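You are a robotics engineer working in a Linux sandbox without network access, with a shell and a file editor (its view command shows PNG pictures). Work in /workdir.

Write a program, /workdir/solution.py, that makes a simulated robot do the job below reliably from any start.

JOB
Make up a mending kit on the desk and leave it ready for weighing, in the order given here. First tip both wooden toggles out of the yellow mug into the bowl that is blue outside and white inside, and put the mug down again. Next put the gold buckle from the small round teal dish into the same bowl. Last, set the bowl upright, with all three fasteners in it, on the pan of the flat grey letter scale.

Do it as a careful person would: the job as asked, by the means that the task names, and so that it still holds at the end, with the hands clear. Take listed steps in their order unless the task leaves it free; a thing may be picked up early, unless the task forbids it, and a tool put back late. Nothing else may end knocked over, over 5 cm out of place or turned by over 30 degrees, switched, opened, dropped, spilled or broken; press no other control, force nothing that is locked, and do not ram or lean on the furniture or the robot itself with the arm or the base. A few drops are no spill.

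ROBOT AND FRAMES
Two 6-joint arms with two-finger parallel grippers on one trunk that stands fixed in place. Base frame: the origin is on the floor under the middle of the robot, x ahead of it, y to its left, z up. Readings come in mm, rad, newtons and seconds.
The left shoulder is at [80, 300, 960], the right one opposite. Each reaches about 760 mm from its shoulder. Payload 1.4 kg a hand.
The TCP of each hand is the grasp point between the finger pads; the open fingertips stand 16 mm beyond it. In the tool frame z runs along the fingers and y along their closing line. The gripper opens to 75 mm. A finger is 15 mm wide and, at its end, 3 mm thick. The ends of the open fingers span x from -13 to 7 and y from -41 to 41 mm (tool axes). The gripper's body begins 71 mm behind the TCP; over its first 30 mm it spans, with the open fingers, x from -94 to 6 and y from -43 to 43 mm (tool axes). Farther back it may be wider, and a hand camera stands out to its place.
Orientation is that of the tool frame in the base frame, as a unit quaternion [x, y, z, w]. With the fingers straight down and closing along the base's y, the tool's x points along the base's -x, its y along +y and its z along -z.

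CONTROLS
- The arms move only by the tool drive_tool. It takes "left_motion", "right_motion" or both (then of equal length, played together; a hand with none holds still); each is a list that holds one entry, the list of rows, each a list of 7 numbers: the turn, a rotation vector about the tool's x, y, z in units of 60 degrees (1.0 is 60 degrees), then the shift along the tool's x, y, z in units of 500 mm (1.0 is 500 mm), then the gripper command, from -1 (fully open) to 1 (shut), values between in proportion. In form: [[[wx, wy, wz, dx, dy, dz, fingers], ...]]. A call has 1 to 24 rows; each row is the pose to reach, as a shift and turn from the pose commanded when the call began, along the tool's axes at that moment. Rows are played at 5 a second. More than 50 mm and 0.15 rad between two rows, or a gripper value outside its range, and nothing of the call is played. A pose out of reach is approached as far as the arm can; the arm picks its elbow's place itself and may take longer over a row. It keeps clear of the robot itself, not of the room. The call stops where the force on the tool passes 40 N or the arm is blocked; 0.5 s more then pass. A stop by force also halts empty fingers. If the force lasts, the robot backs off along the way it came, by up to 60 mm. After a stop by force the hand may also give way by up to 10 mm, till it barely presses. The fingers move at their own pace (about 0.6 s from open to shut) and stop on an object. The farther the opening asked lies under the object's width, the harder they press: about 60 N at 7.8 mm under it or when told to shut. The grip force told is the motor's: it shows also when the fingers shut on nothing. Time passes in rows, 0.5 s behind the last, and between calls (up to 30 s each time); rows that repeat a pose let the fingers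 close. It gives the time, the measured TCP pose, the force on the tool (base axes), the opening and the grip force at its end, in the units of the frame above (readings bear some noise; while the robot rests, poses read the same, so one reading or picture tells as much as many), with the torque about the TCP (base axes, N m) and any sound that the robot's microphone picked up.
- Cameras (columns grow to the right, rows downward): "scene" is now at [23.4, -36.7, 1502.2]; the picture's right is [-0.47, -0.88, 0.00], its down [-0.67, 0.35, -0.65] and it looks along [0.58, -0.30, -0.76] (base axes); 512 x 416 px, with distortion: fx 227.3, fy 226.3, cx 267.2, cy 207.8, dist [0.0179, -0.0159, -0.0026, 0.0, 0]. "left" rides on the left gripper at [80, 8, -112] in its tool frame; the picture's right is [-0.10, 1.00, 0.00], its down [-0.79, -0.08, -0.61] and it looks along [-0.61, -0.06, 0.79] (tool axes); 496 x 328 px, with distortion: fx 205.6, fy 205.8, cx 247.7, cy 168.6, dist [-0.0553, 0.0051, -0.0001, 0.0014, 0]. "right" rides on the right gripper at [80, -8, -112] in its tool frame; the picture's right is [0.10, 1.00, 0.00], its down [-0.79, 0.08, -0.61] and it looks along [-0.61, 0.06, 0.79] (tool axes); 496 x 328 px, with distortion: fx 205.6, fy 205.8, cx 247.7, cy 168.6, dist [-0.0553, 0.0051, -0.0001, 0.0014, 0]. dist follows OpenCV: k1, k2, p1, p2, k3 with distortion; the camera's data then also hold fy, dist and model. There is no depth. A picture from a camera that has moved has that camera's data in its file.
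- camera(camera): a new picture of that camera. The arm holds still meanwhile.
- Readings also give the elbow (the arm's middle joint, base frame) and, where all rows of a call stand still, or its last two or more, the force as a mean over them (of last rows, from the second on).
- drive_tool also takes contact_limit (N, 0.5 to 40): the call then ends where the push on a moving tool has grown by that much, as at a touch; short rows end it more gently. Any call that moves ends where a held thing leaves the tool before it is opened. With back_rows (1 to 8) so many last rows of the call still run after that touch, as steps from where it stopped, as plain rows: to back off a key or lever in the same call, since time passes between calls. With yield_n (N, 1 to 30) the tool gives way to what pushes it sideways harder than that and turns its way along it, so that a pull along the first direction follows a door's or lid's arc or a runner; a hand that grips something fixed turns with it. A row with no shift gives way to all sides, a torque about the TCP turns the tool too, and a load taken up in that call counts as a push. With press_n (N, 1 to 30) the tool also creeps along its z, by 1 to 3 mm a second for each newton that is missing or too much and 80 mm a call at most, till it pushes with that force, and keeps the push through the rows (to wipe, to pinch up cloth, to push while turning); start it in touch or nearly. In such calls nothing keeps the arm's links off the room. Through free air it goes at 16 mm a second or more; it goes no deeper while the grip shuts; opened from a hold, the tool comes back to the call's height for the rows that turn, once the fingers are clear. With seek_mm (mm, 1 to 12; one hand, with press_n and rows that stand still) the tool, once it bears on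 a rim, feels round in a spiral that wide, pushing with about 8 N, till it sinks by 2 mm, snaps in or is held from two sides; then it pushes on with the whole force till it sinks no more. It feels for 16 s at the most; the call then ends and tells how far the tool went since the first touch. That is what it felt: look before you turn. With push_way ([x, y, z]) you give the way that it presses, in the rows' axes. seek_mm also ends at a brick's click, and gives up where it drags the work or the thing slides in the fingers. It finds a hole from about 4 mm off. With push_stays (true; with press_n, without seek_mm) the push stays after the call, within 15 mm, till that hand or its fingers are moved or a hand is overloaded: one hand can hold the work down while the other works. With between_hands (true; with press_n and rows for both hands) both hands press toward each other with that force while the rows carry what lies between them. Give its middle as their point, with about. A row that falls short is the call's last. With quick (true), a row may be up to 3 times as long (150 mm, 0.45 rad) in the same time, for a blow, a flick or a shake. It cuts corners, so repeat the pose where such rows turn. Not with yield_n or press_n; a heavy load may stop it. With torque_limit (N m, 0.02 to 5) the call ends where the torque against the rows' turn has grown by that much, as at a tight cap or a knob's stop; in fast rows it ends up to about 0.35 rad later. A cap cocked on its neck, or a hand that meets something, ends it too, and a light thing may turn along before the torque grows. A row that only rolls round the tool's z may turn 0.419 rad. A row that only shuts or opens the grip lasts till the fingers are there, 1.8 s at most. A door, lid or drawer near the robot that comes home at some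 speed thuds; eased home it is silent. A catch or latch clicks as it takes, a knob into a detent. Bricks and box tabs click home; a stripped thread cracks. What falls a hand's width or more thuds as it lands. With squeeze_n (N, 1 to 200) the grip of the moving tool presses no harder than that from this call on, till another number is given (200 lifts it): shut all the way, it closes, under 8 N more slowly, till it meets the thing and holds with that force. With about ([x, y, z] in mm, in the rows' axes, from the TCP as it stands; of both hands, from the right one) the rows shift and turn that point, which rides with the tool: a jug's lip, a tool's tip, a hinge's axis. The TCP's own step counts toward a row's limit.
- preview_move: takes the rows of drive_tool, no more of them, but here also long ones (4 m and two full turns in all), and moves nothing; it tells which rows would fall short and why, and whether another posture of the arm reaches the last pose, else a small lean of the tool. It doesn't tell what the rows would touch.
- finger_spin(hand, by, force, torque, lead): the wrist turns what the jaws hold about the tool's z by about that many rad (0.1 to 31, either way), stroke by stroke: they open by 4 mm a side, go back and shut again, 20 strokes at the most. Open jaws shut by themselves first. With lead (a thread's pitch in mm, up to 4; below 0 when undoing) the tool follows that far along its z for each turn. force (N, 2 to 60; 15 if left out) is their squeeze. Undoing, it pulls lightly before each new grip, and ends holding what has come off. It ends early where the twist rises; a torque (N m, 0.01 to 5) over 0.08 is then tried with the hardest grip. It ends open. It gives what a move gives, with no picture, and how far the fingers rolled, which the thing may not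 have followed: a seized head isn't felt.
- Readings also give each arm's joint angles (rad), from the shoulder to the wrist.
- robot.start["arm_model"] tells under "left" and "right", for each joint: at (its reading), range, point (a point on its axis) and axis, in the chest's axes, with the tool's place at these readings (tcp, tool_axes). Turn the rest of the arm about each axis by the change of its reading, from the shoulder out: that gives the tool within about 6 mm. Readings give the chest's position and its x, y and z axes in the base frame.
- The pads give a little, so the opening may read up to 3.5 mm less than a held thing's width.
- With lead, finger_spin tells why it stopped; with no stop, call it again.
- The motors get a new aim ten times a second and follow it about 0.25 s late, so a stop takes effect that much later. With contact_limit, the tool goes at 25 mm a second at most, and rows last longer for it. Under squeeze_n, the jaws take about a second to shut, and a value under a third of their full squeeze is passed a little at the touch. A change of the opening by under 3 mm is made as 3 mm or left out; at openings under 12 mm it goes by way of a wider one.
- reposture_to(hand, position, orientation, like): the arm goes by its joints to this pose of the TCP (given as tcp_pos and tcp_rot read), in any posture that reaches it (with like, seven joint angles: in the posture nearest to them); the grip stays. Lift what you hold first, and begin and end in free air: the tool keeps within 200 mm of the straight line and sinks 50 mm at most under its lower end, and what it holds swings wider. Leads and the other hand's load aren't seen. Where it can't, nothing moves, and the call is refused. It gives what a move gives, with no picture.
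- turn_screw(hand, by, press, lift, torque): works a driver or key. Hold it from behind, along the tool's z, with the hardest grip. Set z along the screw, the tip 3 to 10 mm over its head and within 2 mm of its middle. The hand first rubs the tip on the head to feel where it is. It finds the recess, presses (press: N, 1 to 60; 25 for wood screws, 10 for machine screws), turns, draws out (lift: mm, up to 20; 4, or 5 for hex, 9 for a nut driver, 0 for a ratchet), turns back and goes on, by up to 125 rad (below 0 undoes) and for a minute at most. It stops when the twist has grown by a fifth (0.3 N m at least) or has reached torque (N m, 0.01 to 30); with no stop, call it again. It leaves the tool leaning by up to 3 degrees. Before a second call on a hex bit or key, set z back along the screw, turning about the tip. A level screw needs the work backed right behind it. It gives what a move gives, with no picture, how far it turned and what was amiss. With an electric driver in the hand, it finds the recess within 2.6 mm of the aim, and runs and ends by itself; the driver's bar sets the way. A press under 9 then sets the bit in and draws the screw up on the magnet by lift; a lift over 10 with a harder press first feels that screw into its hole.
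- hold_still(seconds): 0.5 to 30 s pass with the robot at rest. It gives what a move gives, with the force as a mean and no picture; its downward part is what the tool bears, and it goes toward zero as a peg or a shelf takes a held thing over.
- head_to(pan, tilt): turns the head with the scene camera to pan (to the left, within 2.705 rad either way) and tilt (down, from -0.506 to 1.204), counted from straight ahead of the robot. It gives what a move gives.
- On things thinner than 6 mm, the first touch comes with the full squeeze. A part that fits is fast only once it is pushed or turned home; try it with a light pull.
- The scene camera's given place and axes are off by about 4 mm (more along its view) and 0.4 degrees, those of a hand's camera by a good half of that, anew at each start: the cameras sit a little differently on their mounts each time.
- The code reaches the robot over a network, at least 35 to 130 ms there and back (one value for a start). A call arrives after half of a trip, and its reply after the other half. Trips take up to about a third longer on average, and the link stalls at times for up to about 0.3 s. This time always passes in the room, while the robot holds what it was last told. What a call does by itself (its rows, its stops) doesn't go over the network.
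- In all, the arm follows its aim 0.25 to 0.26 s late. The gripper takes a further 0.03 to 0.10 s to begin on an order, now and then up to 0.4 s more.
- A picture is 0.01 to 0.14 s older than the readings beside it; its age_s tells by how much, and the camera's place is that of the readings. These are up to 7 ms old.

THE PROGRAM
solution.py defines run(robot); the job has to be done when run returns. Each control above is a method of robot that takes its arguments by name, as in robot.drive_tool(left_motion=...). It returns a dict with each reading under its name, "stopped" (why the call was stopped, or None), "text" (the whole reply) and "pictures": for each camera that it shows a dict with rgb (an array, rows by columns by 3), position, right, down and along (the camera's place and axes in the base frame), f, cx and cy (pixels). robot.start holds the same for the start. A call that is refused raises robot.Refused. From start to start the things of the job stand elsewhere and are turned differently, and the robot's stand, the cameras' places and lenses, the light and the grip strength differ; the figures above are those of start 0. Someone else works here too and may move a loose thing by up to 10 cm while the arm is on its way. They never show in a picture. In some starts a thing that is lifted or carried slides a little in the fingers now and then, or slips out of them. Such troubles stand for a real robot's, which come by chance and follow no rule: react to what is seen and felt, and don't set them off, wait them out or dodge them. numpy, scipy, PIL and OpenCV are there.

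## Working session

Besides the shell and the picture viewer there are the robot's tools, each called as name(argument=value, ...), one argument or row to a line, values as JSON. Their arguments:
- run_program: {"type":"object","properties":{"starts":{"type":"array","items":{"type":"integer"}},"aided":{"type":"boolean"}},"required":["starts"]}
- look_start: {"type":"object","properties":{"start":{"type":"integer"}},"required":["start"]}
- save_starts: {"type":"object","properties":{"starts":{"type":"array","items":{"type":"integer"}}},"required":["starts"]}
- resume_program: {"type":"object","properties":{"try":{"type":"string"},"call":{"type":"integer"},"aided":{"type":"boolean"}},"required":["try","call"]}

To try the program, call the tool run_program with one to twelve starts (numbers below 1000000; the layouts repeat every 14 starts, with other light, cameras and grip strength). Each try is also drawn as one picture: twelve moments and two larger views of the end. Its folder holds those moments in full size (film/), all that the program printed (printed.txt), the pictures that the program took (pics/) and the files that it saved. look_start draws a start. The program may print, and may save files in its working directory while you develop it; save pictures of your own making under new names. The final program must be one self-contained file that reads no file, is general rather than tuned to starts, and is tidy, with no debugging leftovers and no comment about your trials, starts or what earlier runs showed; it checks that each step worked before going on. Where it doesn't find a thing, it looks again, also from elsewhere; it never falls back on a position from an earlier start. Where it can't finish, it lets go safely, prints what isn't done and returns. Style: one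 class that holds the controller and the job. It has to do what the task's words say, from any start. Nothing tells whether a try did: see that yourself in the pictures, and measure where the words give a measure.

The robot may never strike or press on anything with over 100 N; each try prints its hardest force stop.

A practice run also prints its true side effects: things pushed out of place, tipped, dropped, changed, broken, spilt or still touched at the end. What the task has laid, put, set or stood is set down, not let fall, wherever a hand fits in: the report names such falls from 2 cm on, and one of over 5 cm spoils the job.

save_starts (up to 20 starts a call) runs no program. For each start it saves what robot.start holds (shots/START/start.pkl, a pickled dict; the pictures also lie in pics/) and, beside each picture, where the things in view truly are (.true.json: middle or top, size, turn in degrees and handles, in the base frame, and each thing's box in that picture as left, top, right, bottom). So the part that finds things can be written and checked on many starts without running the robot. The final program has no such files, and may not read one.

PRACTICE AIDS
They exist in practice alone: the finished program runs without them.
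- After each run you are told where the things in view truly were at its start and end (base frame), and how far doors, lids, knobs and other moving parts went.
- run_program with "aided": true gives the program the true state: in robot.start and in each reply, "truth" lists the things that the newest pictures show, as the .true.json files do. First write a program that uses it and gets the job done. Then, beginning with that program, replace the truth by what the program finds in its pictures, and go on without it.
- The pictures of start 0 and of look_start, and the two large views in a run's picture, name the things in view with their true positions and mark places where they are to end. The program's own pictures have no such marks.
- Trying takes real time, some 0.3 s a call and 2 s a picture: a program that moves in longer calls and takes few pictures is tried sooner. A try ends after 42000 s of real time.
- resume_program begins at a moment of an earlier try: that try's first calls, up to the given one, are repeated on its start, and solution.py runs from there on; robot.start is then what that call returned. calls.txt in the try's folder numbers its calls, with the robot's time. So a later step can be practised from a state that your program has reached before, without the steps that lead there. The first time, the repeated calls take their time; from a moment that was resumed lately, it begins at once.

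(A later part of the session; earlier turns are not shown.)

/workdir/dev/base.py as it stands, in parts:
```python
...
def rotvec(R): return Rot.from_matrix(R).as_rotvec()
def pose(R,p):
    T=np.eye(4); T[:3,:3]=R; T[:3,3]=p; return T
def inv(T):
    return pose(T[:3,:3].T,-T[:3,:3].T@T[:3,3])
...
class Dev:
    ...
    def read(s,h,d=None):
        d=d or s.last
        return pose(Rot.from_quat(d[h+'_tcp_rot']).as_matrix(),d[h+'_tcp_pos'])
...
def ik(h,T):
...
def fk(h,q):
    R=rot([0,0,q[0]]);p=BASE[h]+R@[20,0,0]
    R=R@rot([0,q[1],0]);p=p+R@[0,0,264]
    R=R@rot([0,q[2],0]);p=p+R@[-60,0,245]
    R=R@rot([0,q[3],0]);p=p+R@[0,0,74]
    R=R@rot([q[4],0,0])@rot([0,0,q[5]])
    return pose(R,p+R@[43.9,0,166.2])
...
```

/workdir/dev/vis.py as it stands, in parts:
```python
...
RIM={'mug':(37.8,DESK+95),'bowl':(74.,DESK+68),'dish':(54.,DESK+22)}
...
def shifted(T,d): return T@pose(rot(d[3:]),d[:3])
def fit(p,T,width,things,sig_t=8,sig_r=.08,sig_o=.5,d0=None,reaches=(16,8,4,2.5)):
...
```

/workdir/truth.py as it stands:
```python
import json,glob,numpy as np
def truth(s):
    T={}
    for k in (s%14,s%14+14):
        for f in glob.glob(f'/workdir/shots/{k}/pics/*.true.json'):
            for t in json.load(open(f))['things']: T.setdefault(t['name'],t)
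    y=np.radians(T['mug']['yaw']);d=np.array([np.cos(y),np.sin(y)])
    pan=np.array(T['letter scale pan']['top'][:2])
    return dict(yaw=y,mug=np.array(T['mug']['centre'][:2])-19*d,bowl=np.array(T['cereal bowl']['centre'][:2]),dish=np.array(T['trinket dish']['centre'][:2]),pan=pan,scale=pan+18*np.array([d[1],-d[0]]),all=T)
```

run_program(
  starts=[6,13],
  aided=true,
)

```text
start 6: the program ran to its end; ended at 38 s after 25 calls; force stops 0; side effects: none; picture: runs/005_start6/film.png
truly, at the start (base frame, mm): mug middle [507.0, -137.0, 807.0], turned 179.0 degrees; cereal bowl middle [488.0, 23.0, 794.0], turned -25.0 degrees; belt buckle middle [533.0, 262.0, 766.0], turned 179.0 degrees; letter scale pan top [736.0, -60.0, 778.0], turned 179.0 degrees; trinket dish middle [533.0, 262.0, 771.0], turned 179.0 degrees; ink pad middle [516.0, -518.0, 766.0], turned -91.0 degrees; rubber stamp middle [596.0, -519.0, 794.0], turned -91.0 degrees; flat battery middle [699.0, -397.0, 766.0], turned -178.0 degrees; thread spool middle [706.0, 408.0, 787.0], turned -139.0 degrees; battery charger middle [736.0, -302.0, 776.0], turned -91.0 degrees; sewing machine switch middle [738.0, 393.0, 795.0], turned to -0.0 degrees (shut 0.0, open 20.0); charger contact 3 middle [765.0, -314.0, 790.0], slid to -0.0 (shut 0.0, open 4.0); charger contact 2 middle [766.0, -292.0, 790.0], slid to -0.0 (shut 0.0, open 4.0); charger contact 4 middle [765.0, -336.0, 790.0], slid to -0.0 (shut 0.0, open 4.0); charger contact 1 middle [766.0, -270.0, 790.0], slid to -0.0 (shut 0.0, open 4.0); stitch selector middle [752.0, 424.0, 965.0], turned to 0.0 degrees (shut 0.0, open 70.0)
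truly, at the end (base frame, mm): mug middle [507.0, -137.0, 807.0], turned 179.0 degrees; cereal bowl middle [488.0, 23.0, 794.0], turned -25.0 degrees; belt buckle middle [533.0, 262.0, 766.0], turned 179.0 degrees; letter scale pan top [736.0, -60.0, 778.0], turned 179.0 degrees; trinket dish middle [533.0, 262.0, 771.0], turned 179.0 degrees; thread spool middle [706.0, 408.0, 787.0], turned -139.0 degrees; stitch selector middle [752.0, 424.0, 965.0], turned to 0.0 degrees (shut 0.0, open 70.0); letter scale tare button middle [684.0, 45.0, 779.0], slid to -0.0 (shut 0.0, open 2.0); letter scale middle [737.0, -42.0, 769.0], turned 179.0 degrees; handwheel middle [825.0, 354.0, 975.0], turned to -0.0 degrees (shut 0.0, open 360.0)
truly, parts that move: sewing machine switch turns from 0 (shut) to 20 (open) degrees: -0 at the start, -0 to -0 on the way, -0 at the end; charger contact 3 slides from 0 (shut) to 4 (open) mm: -0 at the start, -0 to -0 on the way, -0 at the end; charger contact 2 slides from 0 (shut) to 4 (open) mm: -0 at the start, -0 to -0 on the way, -0 at the end; charger contact 4 slides from 0 (shut) to 4 (open) mm: -0 at the start, -0 to -0 on the way, -0 at the end; charger contact 1 slides from 0 (shut) to 4 (open) mm: -0 at the start, -0 to -0 on the way, -0 at the end; stitch selector turns from 0 (shut) to 70 (open) degrees: 0 at the start, 0 to 0 on the way, 0 at the end; letter scale tare button slides from 0 (shut) to 2 (open) mm: -0 at the start, -0 to -0 on the way, -0 at the end; sewing speed dial turns from 0 (shut) to 70 (open) degrees: 0 at the start, 0 to 0 on the way, 0 at the end

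start 13: the program ran to its end; ended at 35 s after 25 calls; force stops 0; side effects: none; picture: runs/005_start13/film.png
truly, at the start (base frame, mm): mug middle [461.0, -151.0, 807.0], turned 177.0 degrees; cereal bowl middle [494.0, 90.0, 794.0], turned -84.0 degrees; belt buckle middle [502.0, 247.0, 766.0], turned 177.0 degrees; letter scale pan top [693.0, -82.0, 778.0], turned 177.0 degrees; trinket dish middle [502.0, 247.0, 771.0], turned 177.0 degrees; ink pad middle [457.0, -531.0, 766.0], turned -93.0 degrees; rubber stamp middle [537.0, -536.0, 794.0], turned -93.0 degrees; battery charger middle [684.0, -324.0, 776.0], turned -93.0 degrees; thread spool middle [680.0, 387.0, 787.0], turned -141.0 degrees; charger contact 1 middle [715.0, -293.0, 790.0], slid to -0.0 (shut 0.0, open 4.0); stitch selector middle [727.0, 402.0, 965.0], turned to 0.0 degrees (shut 0.0, open 70.0); payment slip middle [645.0, -562.0, 760.0], turned -93.0 degrees; letter scale tare button middle [644.0, 25.0, 779.0], slid to -0.0 (shut 0.0, open 2.0); letter scale middle [694.0, -64.0, 769.0], turned 177.0 degrees; handwheel middle [797.0, 328.0, 975.0], turned to -0.0 degrees (shut 0.0, open 360.0); winder spindle middle [801.0, 400.0, 1033.0], turned to 0.0 degrees (shut 0.0, open 360.0)
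truly, at the end (base frame, mm): mug middle [461.0, -151.0, 807.0], turned 177.0 degrees; cereal bowl middle [494.0, 90.0, 794.0], turned -84.0 degrees; belt buckle middle [502.0, 247.0, 766.0], turned 177.0 degrees; letter scale pan top [693.0, -82.0, 778.0], turned 177.0 degrees; trinket dish middle [502.0, 247.0, 771.0], turned 177.0 degrees; thread spool middle [680.0, 387.0, 787.0], turned -141.0 degrees; letter scale tare button middle [644.0, 25.0, 779.0], slid to -0.0 (shut 0.0, open 2.0); letter scale middle [694.0, -64.0, 769.0], turned 177.0 degrees; battery charger middle [684.0, -324.0, 776.0], turned -93.0 degrees; charger contact 1 middle [715.0, -293.0, 790.0], slid to -0.0 (shut 0.0, open 4.0); stitch selector middle [727.0, 402.0, 965.0], turned to 0.0 degrees (shut 0.0, open 70.0); handwheel middle [797.0, 328.0, 975.0], turned to -0.0 degrees (shut 0.0, open 360.0); ink pad middle [457.0, -531.0, 766.0], turned -93.0 degrees; rubber stamp middle [537.0, -536.0, 794.0], turned -93.0 degrees; winder spindle middle [801.0, 400.0, 1033.0], turned to 0.0 degrees (shut 0.0, open 360.0)
truly, parts that move: charger contact 1 slides from 0 (shut) to 4 (open) mm: -0 at the start, -0 to -0 on the way, -0 at the end; stitch selector turns from 0 (shut) to 70 (open) degrees: 0 at the start, 0 to 0 on the way, 0 at the end; letter scale tare button slides from 0 (shut) to 2 (open) mm: -0 at the start, -0 to -0 on the way, -0 at the end; handwheel turns from 0 (shut) to 360 (open) degrees: -0 at the start, -0 to -0 on the way, -0 at the end; winder spindle turns from 0 (shut) to 360 (open) degrees: 0 at the start, 0 to 0 on the way, 0 at the end; sewing machine switch turns from 0 (shut) to 20 (open) degrees: -0 at the start, -0 to -0 on the way, -0 at the end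; sewing speed dial turns from 0 (shut) to 70 (open) degrees: 0 at the start, 0 to 0 on the way, 0 at the end; charger contact 2 slides from 0 (shut) to 4 (open) mm: -0 at the start, -0 to -0 on the way, -0 at the end
```

```bash
cd /workdir; cat > t_err2.py <<'E'
for f in('base','vis','plan'):exec(open(f'dev/{f}.py').read())
import sys
from truth import truth
np.set_printoptions(precision=1,suppress=True,linewidth=200)
s=Dev.__new__(Dev)
for run in sys.argv[1:]:
    L=pickle.load(open(f'{run}/log.pkl','rb'));t=truth(int(run.split('start')[1]));O=[]
    for n,k,d,c in L:
        if 'left_tcp_pos' in d: last=d
        if n!='camera' or k['camera']!='right':continue
        h='right';p=d['pictures'][h];T=s.read(h,last);th={k:t[k] for k in RIM}
        x,E,r,C,free=fit(p,T,75,th,reaches=(24,16,8,4,2.5))
        if sum(len(e[0])>35 for e in E)<2 or np.median(abs(r))>.5: continue
        O.append((ik(h,T)[0],T,x[:6],np.median(abs(r))))
    def res(v,show=False):
        out=[]
        for q,T,x,m in O:
            D=inv(fk(h,q+v[:6])@pose(np.eye(3),v[6:]))@shifted(T,x);e=np.r_[D[:3,3],np.degrees(rotvec(D[:3,:3]))]
            if show: print(np.degrees(q).round(),'base dt',T[:3,:3]@x[:3],'tool dr',np.degrees(x[3:]),'left',e)
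            out+=list(e/[1.5,1.5,1.5,.5,.5,.5])
        return np.r_[out,v[:6]/.1,v[6:]/2]
    v=least_squares(res,np.zeros(9),loss='soft_l1',x_scale=[.01]*6+[1]*3).x;res(v,True);print(run,'dq',np.degrees(v[:6]),'mount',v[6:])
E
python3 t_err2.py runs/005_start6 runs/005_start13 runs/003_start10
```

```text
[  12.   -1.  125.   25.  -35. -105.] base dt [ 5.  -7.5 -9.7] tool dr [-1.7 -1.6 -1.4] left [ 4.6  0.5  0.8 -0.4 -0.2  0.1]
[ 42.   7. 103.  46.  -3. -86.] base dt [  4.4 -11.8  -8.6] tool dr [-3.  -0.5 -2.8] left [ 3.1  0.5 -1.3 -0.1  0.6 -0.1]
[ 12.  48.  37.  77. -10. -15.] base dt [-5.5 -7.  -5.5] tool dr [-2.3  2.  -2.3] left [-5.3  3.7 -2.1 -0.2 -0.1 -0.1]
[ 24.   6. 101.  34. -11.  -9.] base dt [ -0.4 -10.9 -11.5] tool dr [-1.7  2.3 -2.4] left [ 0.9 -1.8  0.5 -0.5 -0.1  0. ]
[ 10.  21.  93.  41. -46.  21.] base dt [-1.7 -5.3 -3.6] tool dr [-1.   1.9 -1.3] left [-1.4  0.3  0.6 -0.2  0.6 -0.1]
[39. 22. 84. 51.  2. 26.] base dt [ -0.2 -11.8  -7.6] tool dr [ 0.1  3.2 -2.6] left [-2.5 -0.8 -0.8 -0.1 -0.   0.3]
[  7.   7. 125.   4. -33.  48.] base dt [-3.  -2.4 -9.6] tool dr [ 0.2  2.2 -1.3] left [ 2.  -0.6  2.  -0.5  0.5  0.3]
[ -3.  34.  93.  71. -53.  95.] base dt [ 6.8 -1.1  3.6] tool dr [ 0.8  2.1 -1.8] left [ 1.5  4.7  1.7  0.2 -0.2 -0.7]
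[ 44.  -8. 124.  36.  28.  97.] base dt [ -1.6  -8.7 -11.3] tool dr [ 2.6  1.3 -4.4] left [-1.7 -1.5 -0.  -0.8  0.5 -0.1]
runs/005_start6 dq [-1.6  1.1 -1.3  3.1 -1.8 -4.4] mount [2.9 1.4 4.5]
[  13.   -1.  124.   24.  -35. -105.] base dt [-1.  -4.7 -0.4] tool dr [-0.4  0.3  0.3] left [ 0.7  0.5 -2.1 -0.2  0.1  0.2]
[ 42.   6. 104.  45.  -3. -85.] base dt [-1.  -1.9  0.2] tool dr [-0.7  0.2  0.3] left [-1.4  0.3 -1.4 -0.3 -0.   0.4]
[ 41.  -7. 114.  38.   5. -13.] base dt [ 0.7 -3.5 -1.1] tool dr [-0.6 -0.  -0.5] left [ 0.7 -0.7 -0.  -0.7 -0.5 -0.3]
[ 25.   6. 101.  34. -11.  -8.] base dt [ 2.6 -3.3 -4.2] tool dr [-0.7 -0.  -0.4] left [ 0.6 -1.7  3.2 -1.  -0.4 -0.3]
[ 10.  22.  93.  42. -46.  21.] base dt [-0.2 -2.5 -0.9] tool dr [ 0.3  0.  -0.1] left [ 0.7  1.1 -0.   0.1  0.  -0.2]
[ 25.   3. 111.  33. -23.  22.] base dt [ 1.7 -5.5 -1.2] tool dr [0.1 0.2 0.1] left [-0.9 -2.2 -1.3 -0.3  0.1  0.1]
[38. 21. 83. 51.  2. 26.] base dt [-0.6 -2.7  0. ] tool dr [ 0.5 -0.  -0. ] left [ 1.   1.  -1.5  0.1 -0.3  0.2]
[  5.  19. 121. -16. -60.  51.] base dt [ 2.4 -2.1 -2.9] tool dr [-0.1  0.2  0.5] left [-1.3 -0.4  1.9 -0.3  0.4  0.5]
[ -3.  34.  93.  71. -53.  95.] base dt [-0.3 -1.6 -3.7] tool dr [-0.3 -0.1 -0.6] left [-0.9  1.1  2.5 -0.3 -0.1 -0.7]
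runs/005_start13 dq [-0.3  0.2  0.2  0.1  0.1 -0.4] mount [-0.4 -0.1 -1. ]
[14. 52. 49. 85. -0.  4.] base dt [ 5.  -4.4 -0.4] tool dr [-0.6 -0.4 -3.1] left [-2.2 -0.4 -2.2  0.2 -0.7  0.1]
[15. 32. 77. 68.  0.  4.] base dt [ 3.4 -4.4 -1.3] tool dr [-0.6  0.3 -3.1] left [-1.1 -0.4 -0.6  0.  -0.1  0.1]
[ -4.  20. 102.  51. -33. -77.] base dt [ 4.5  4.7 -1.1] tool dr [-0.7 -0.7 -3.1] left [-3.3 -0.7  3.4 -0.5 -0.1 -0. ]
[  4.  28.  84.  68. -19. -90.] base dt [ 3.1  1.7 -0.7] tool dr [ 0.  -0.8 -2.9] left [-0.2 -0.8 -0.4  0.2 -0.1  0.2]
[ 39.  11. 114.  27.   2.   3.] base dt [ 3.8 -6.4 -1.8] tool dr [-0.1  0.8 -3.5] left [ 1.6 -2.7 -0.2  0.4  0.5 -0.3]
[ 35.   7. 112.  32.   7. -87.] base dt [ 1.7 -1.5 -2.9] tool dr [-0.5 -0.6 -3.3] left [ 3.2  1.8  0.6 -0.2 -0.2  0. ]
[ 27.  13. 100.  38.   3.   5.] base dt [ 1.  -3.8 -1.6] tool dr [-0.3  0.3 -3.5] left [ 1.5  1.  -0.6  0.2 -0.1 -0.2]
[ 14.   9. 115.  26.  -3.  -5.] base dt [ 3.  -2.1 -2.1] tool dr [-0.7  0.4 -3.3] left [-0.8  1.3  1.6 -0.2  0.1 -0. ]
runs/003_start10 dq [-0.5  0.1  0.3 -0.1 -0.7 -3.7] mount [-2.5 -0.8  0.1]
```

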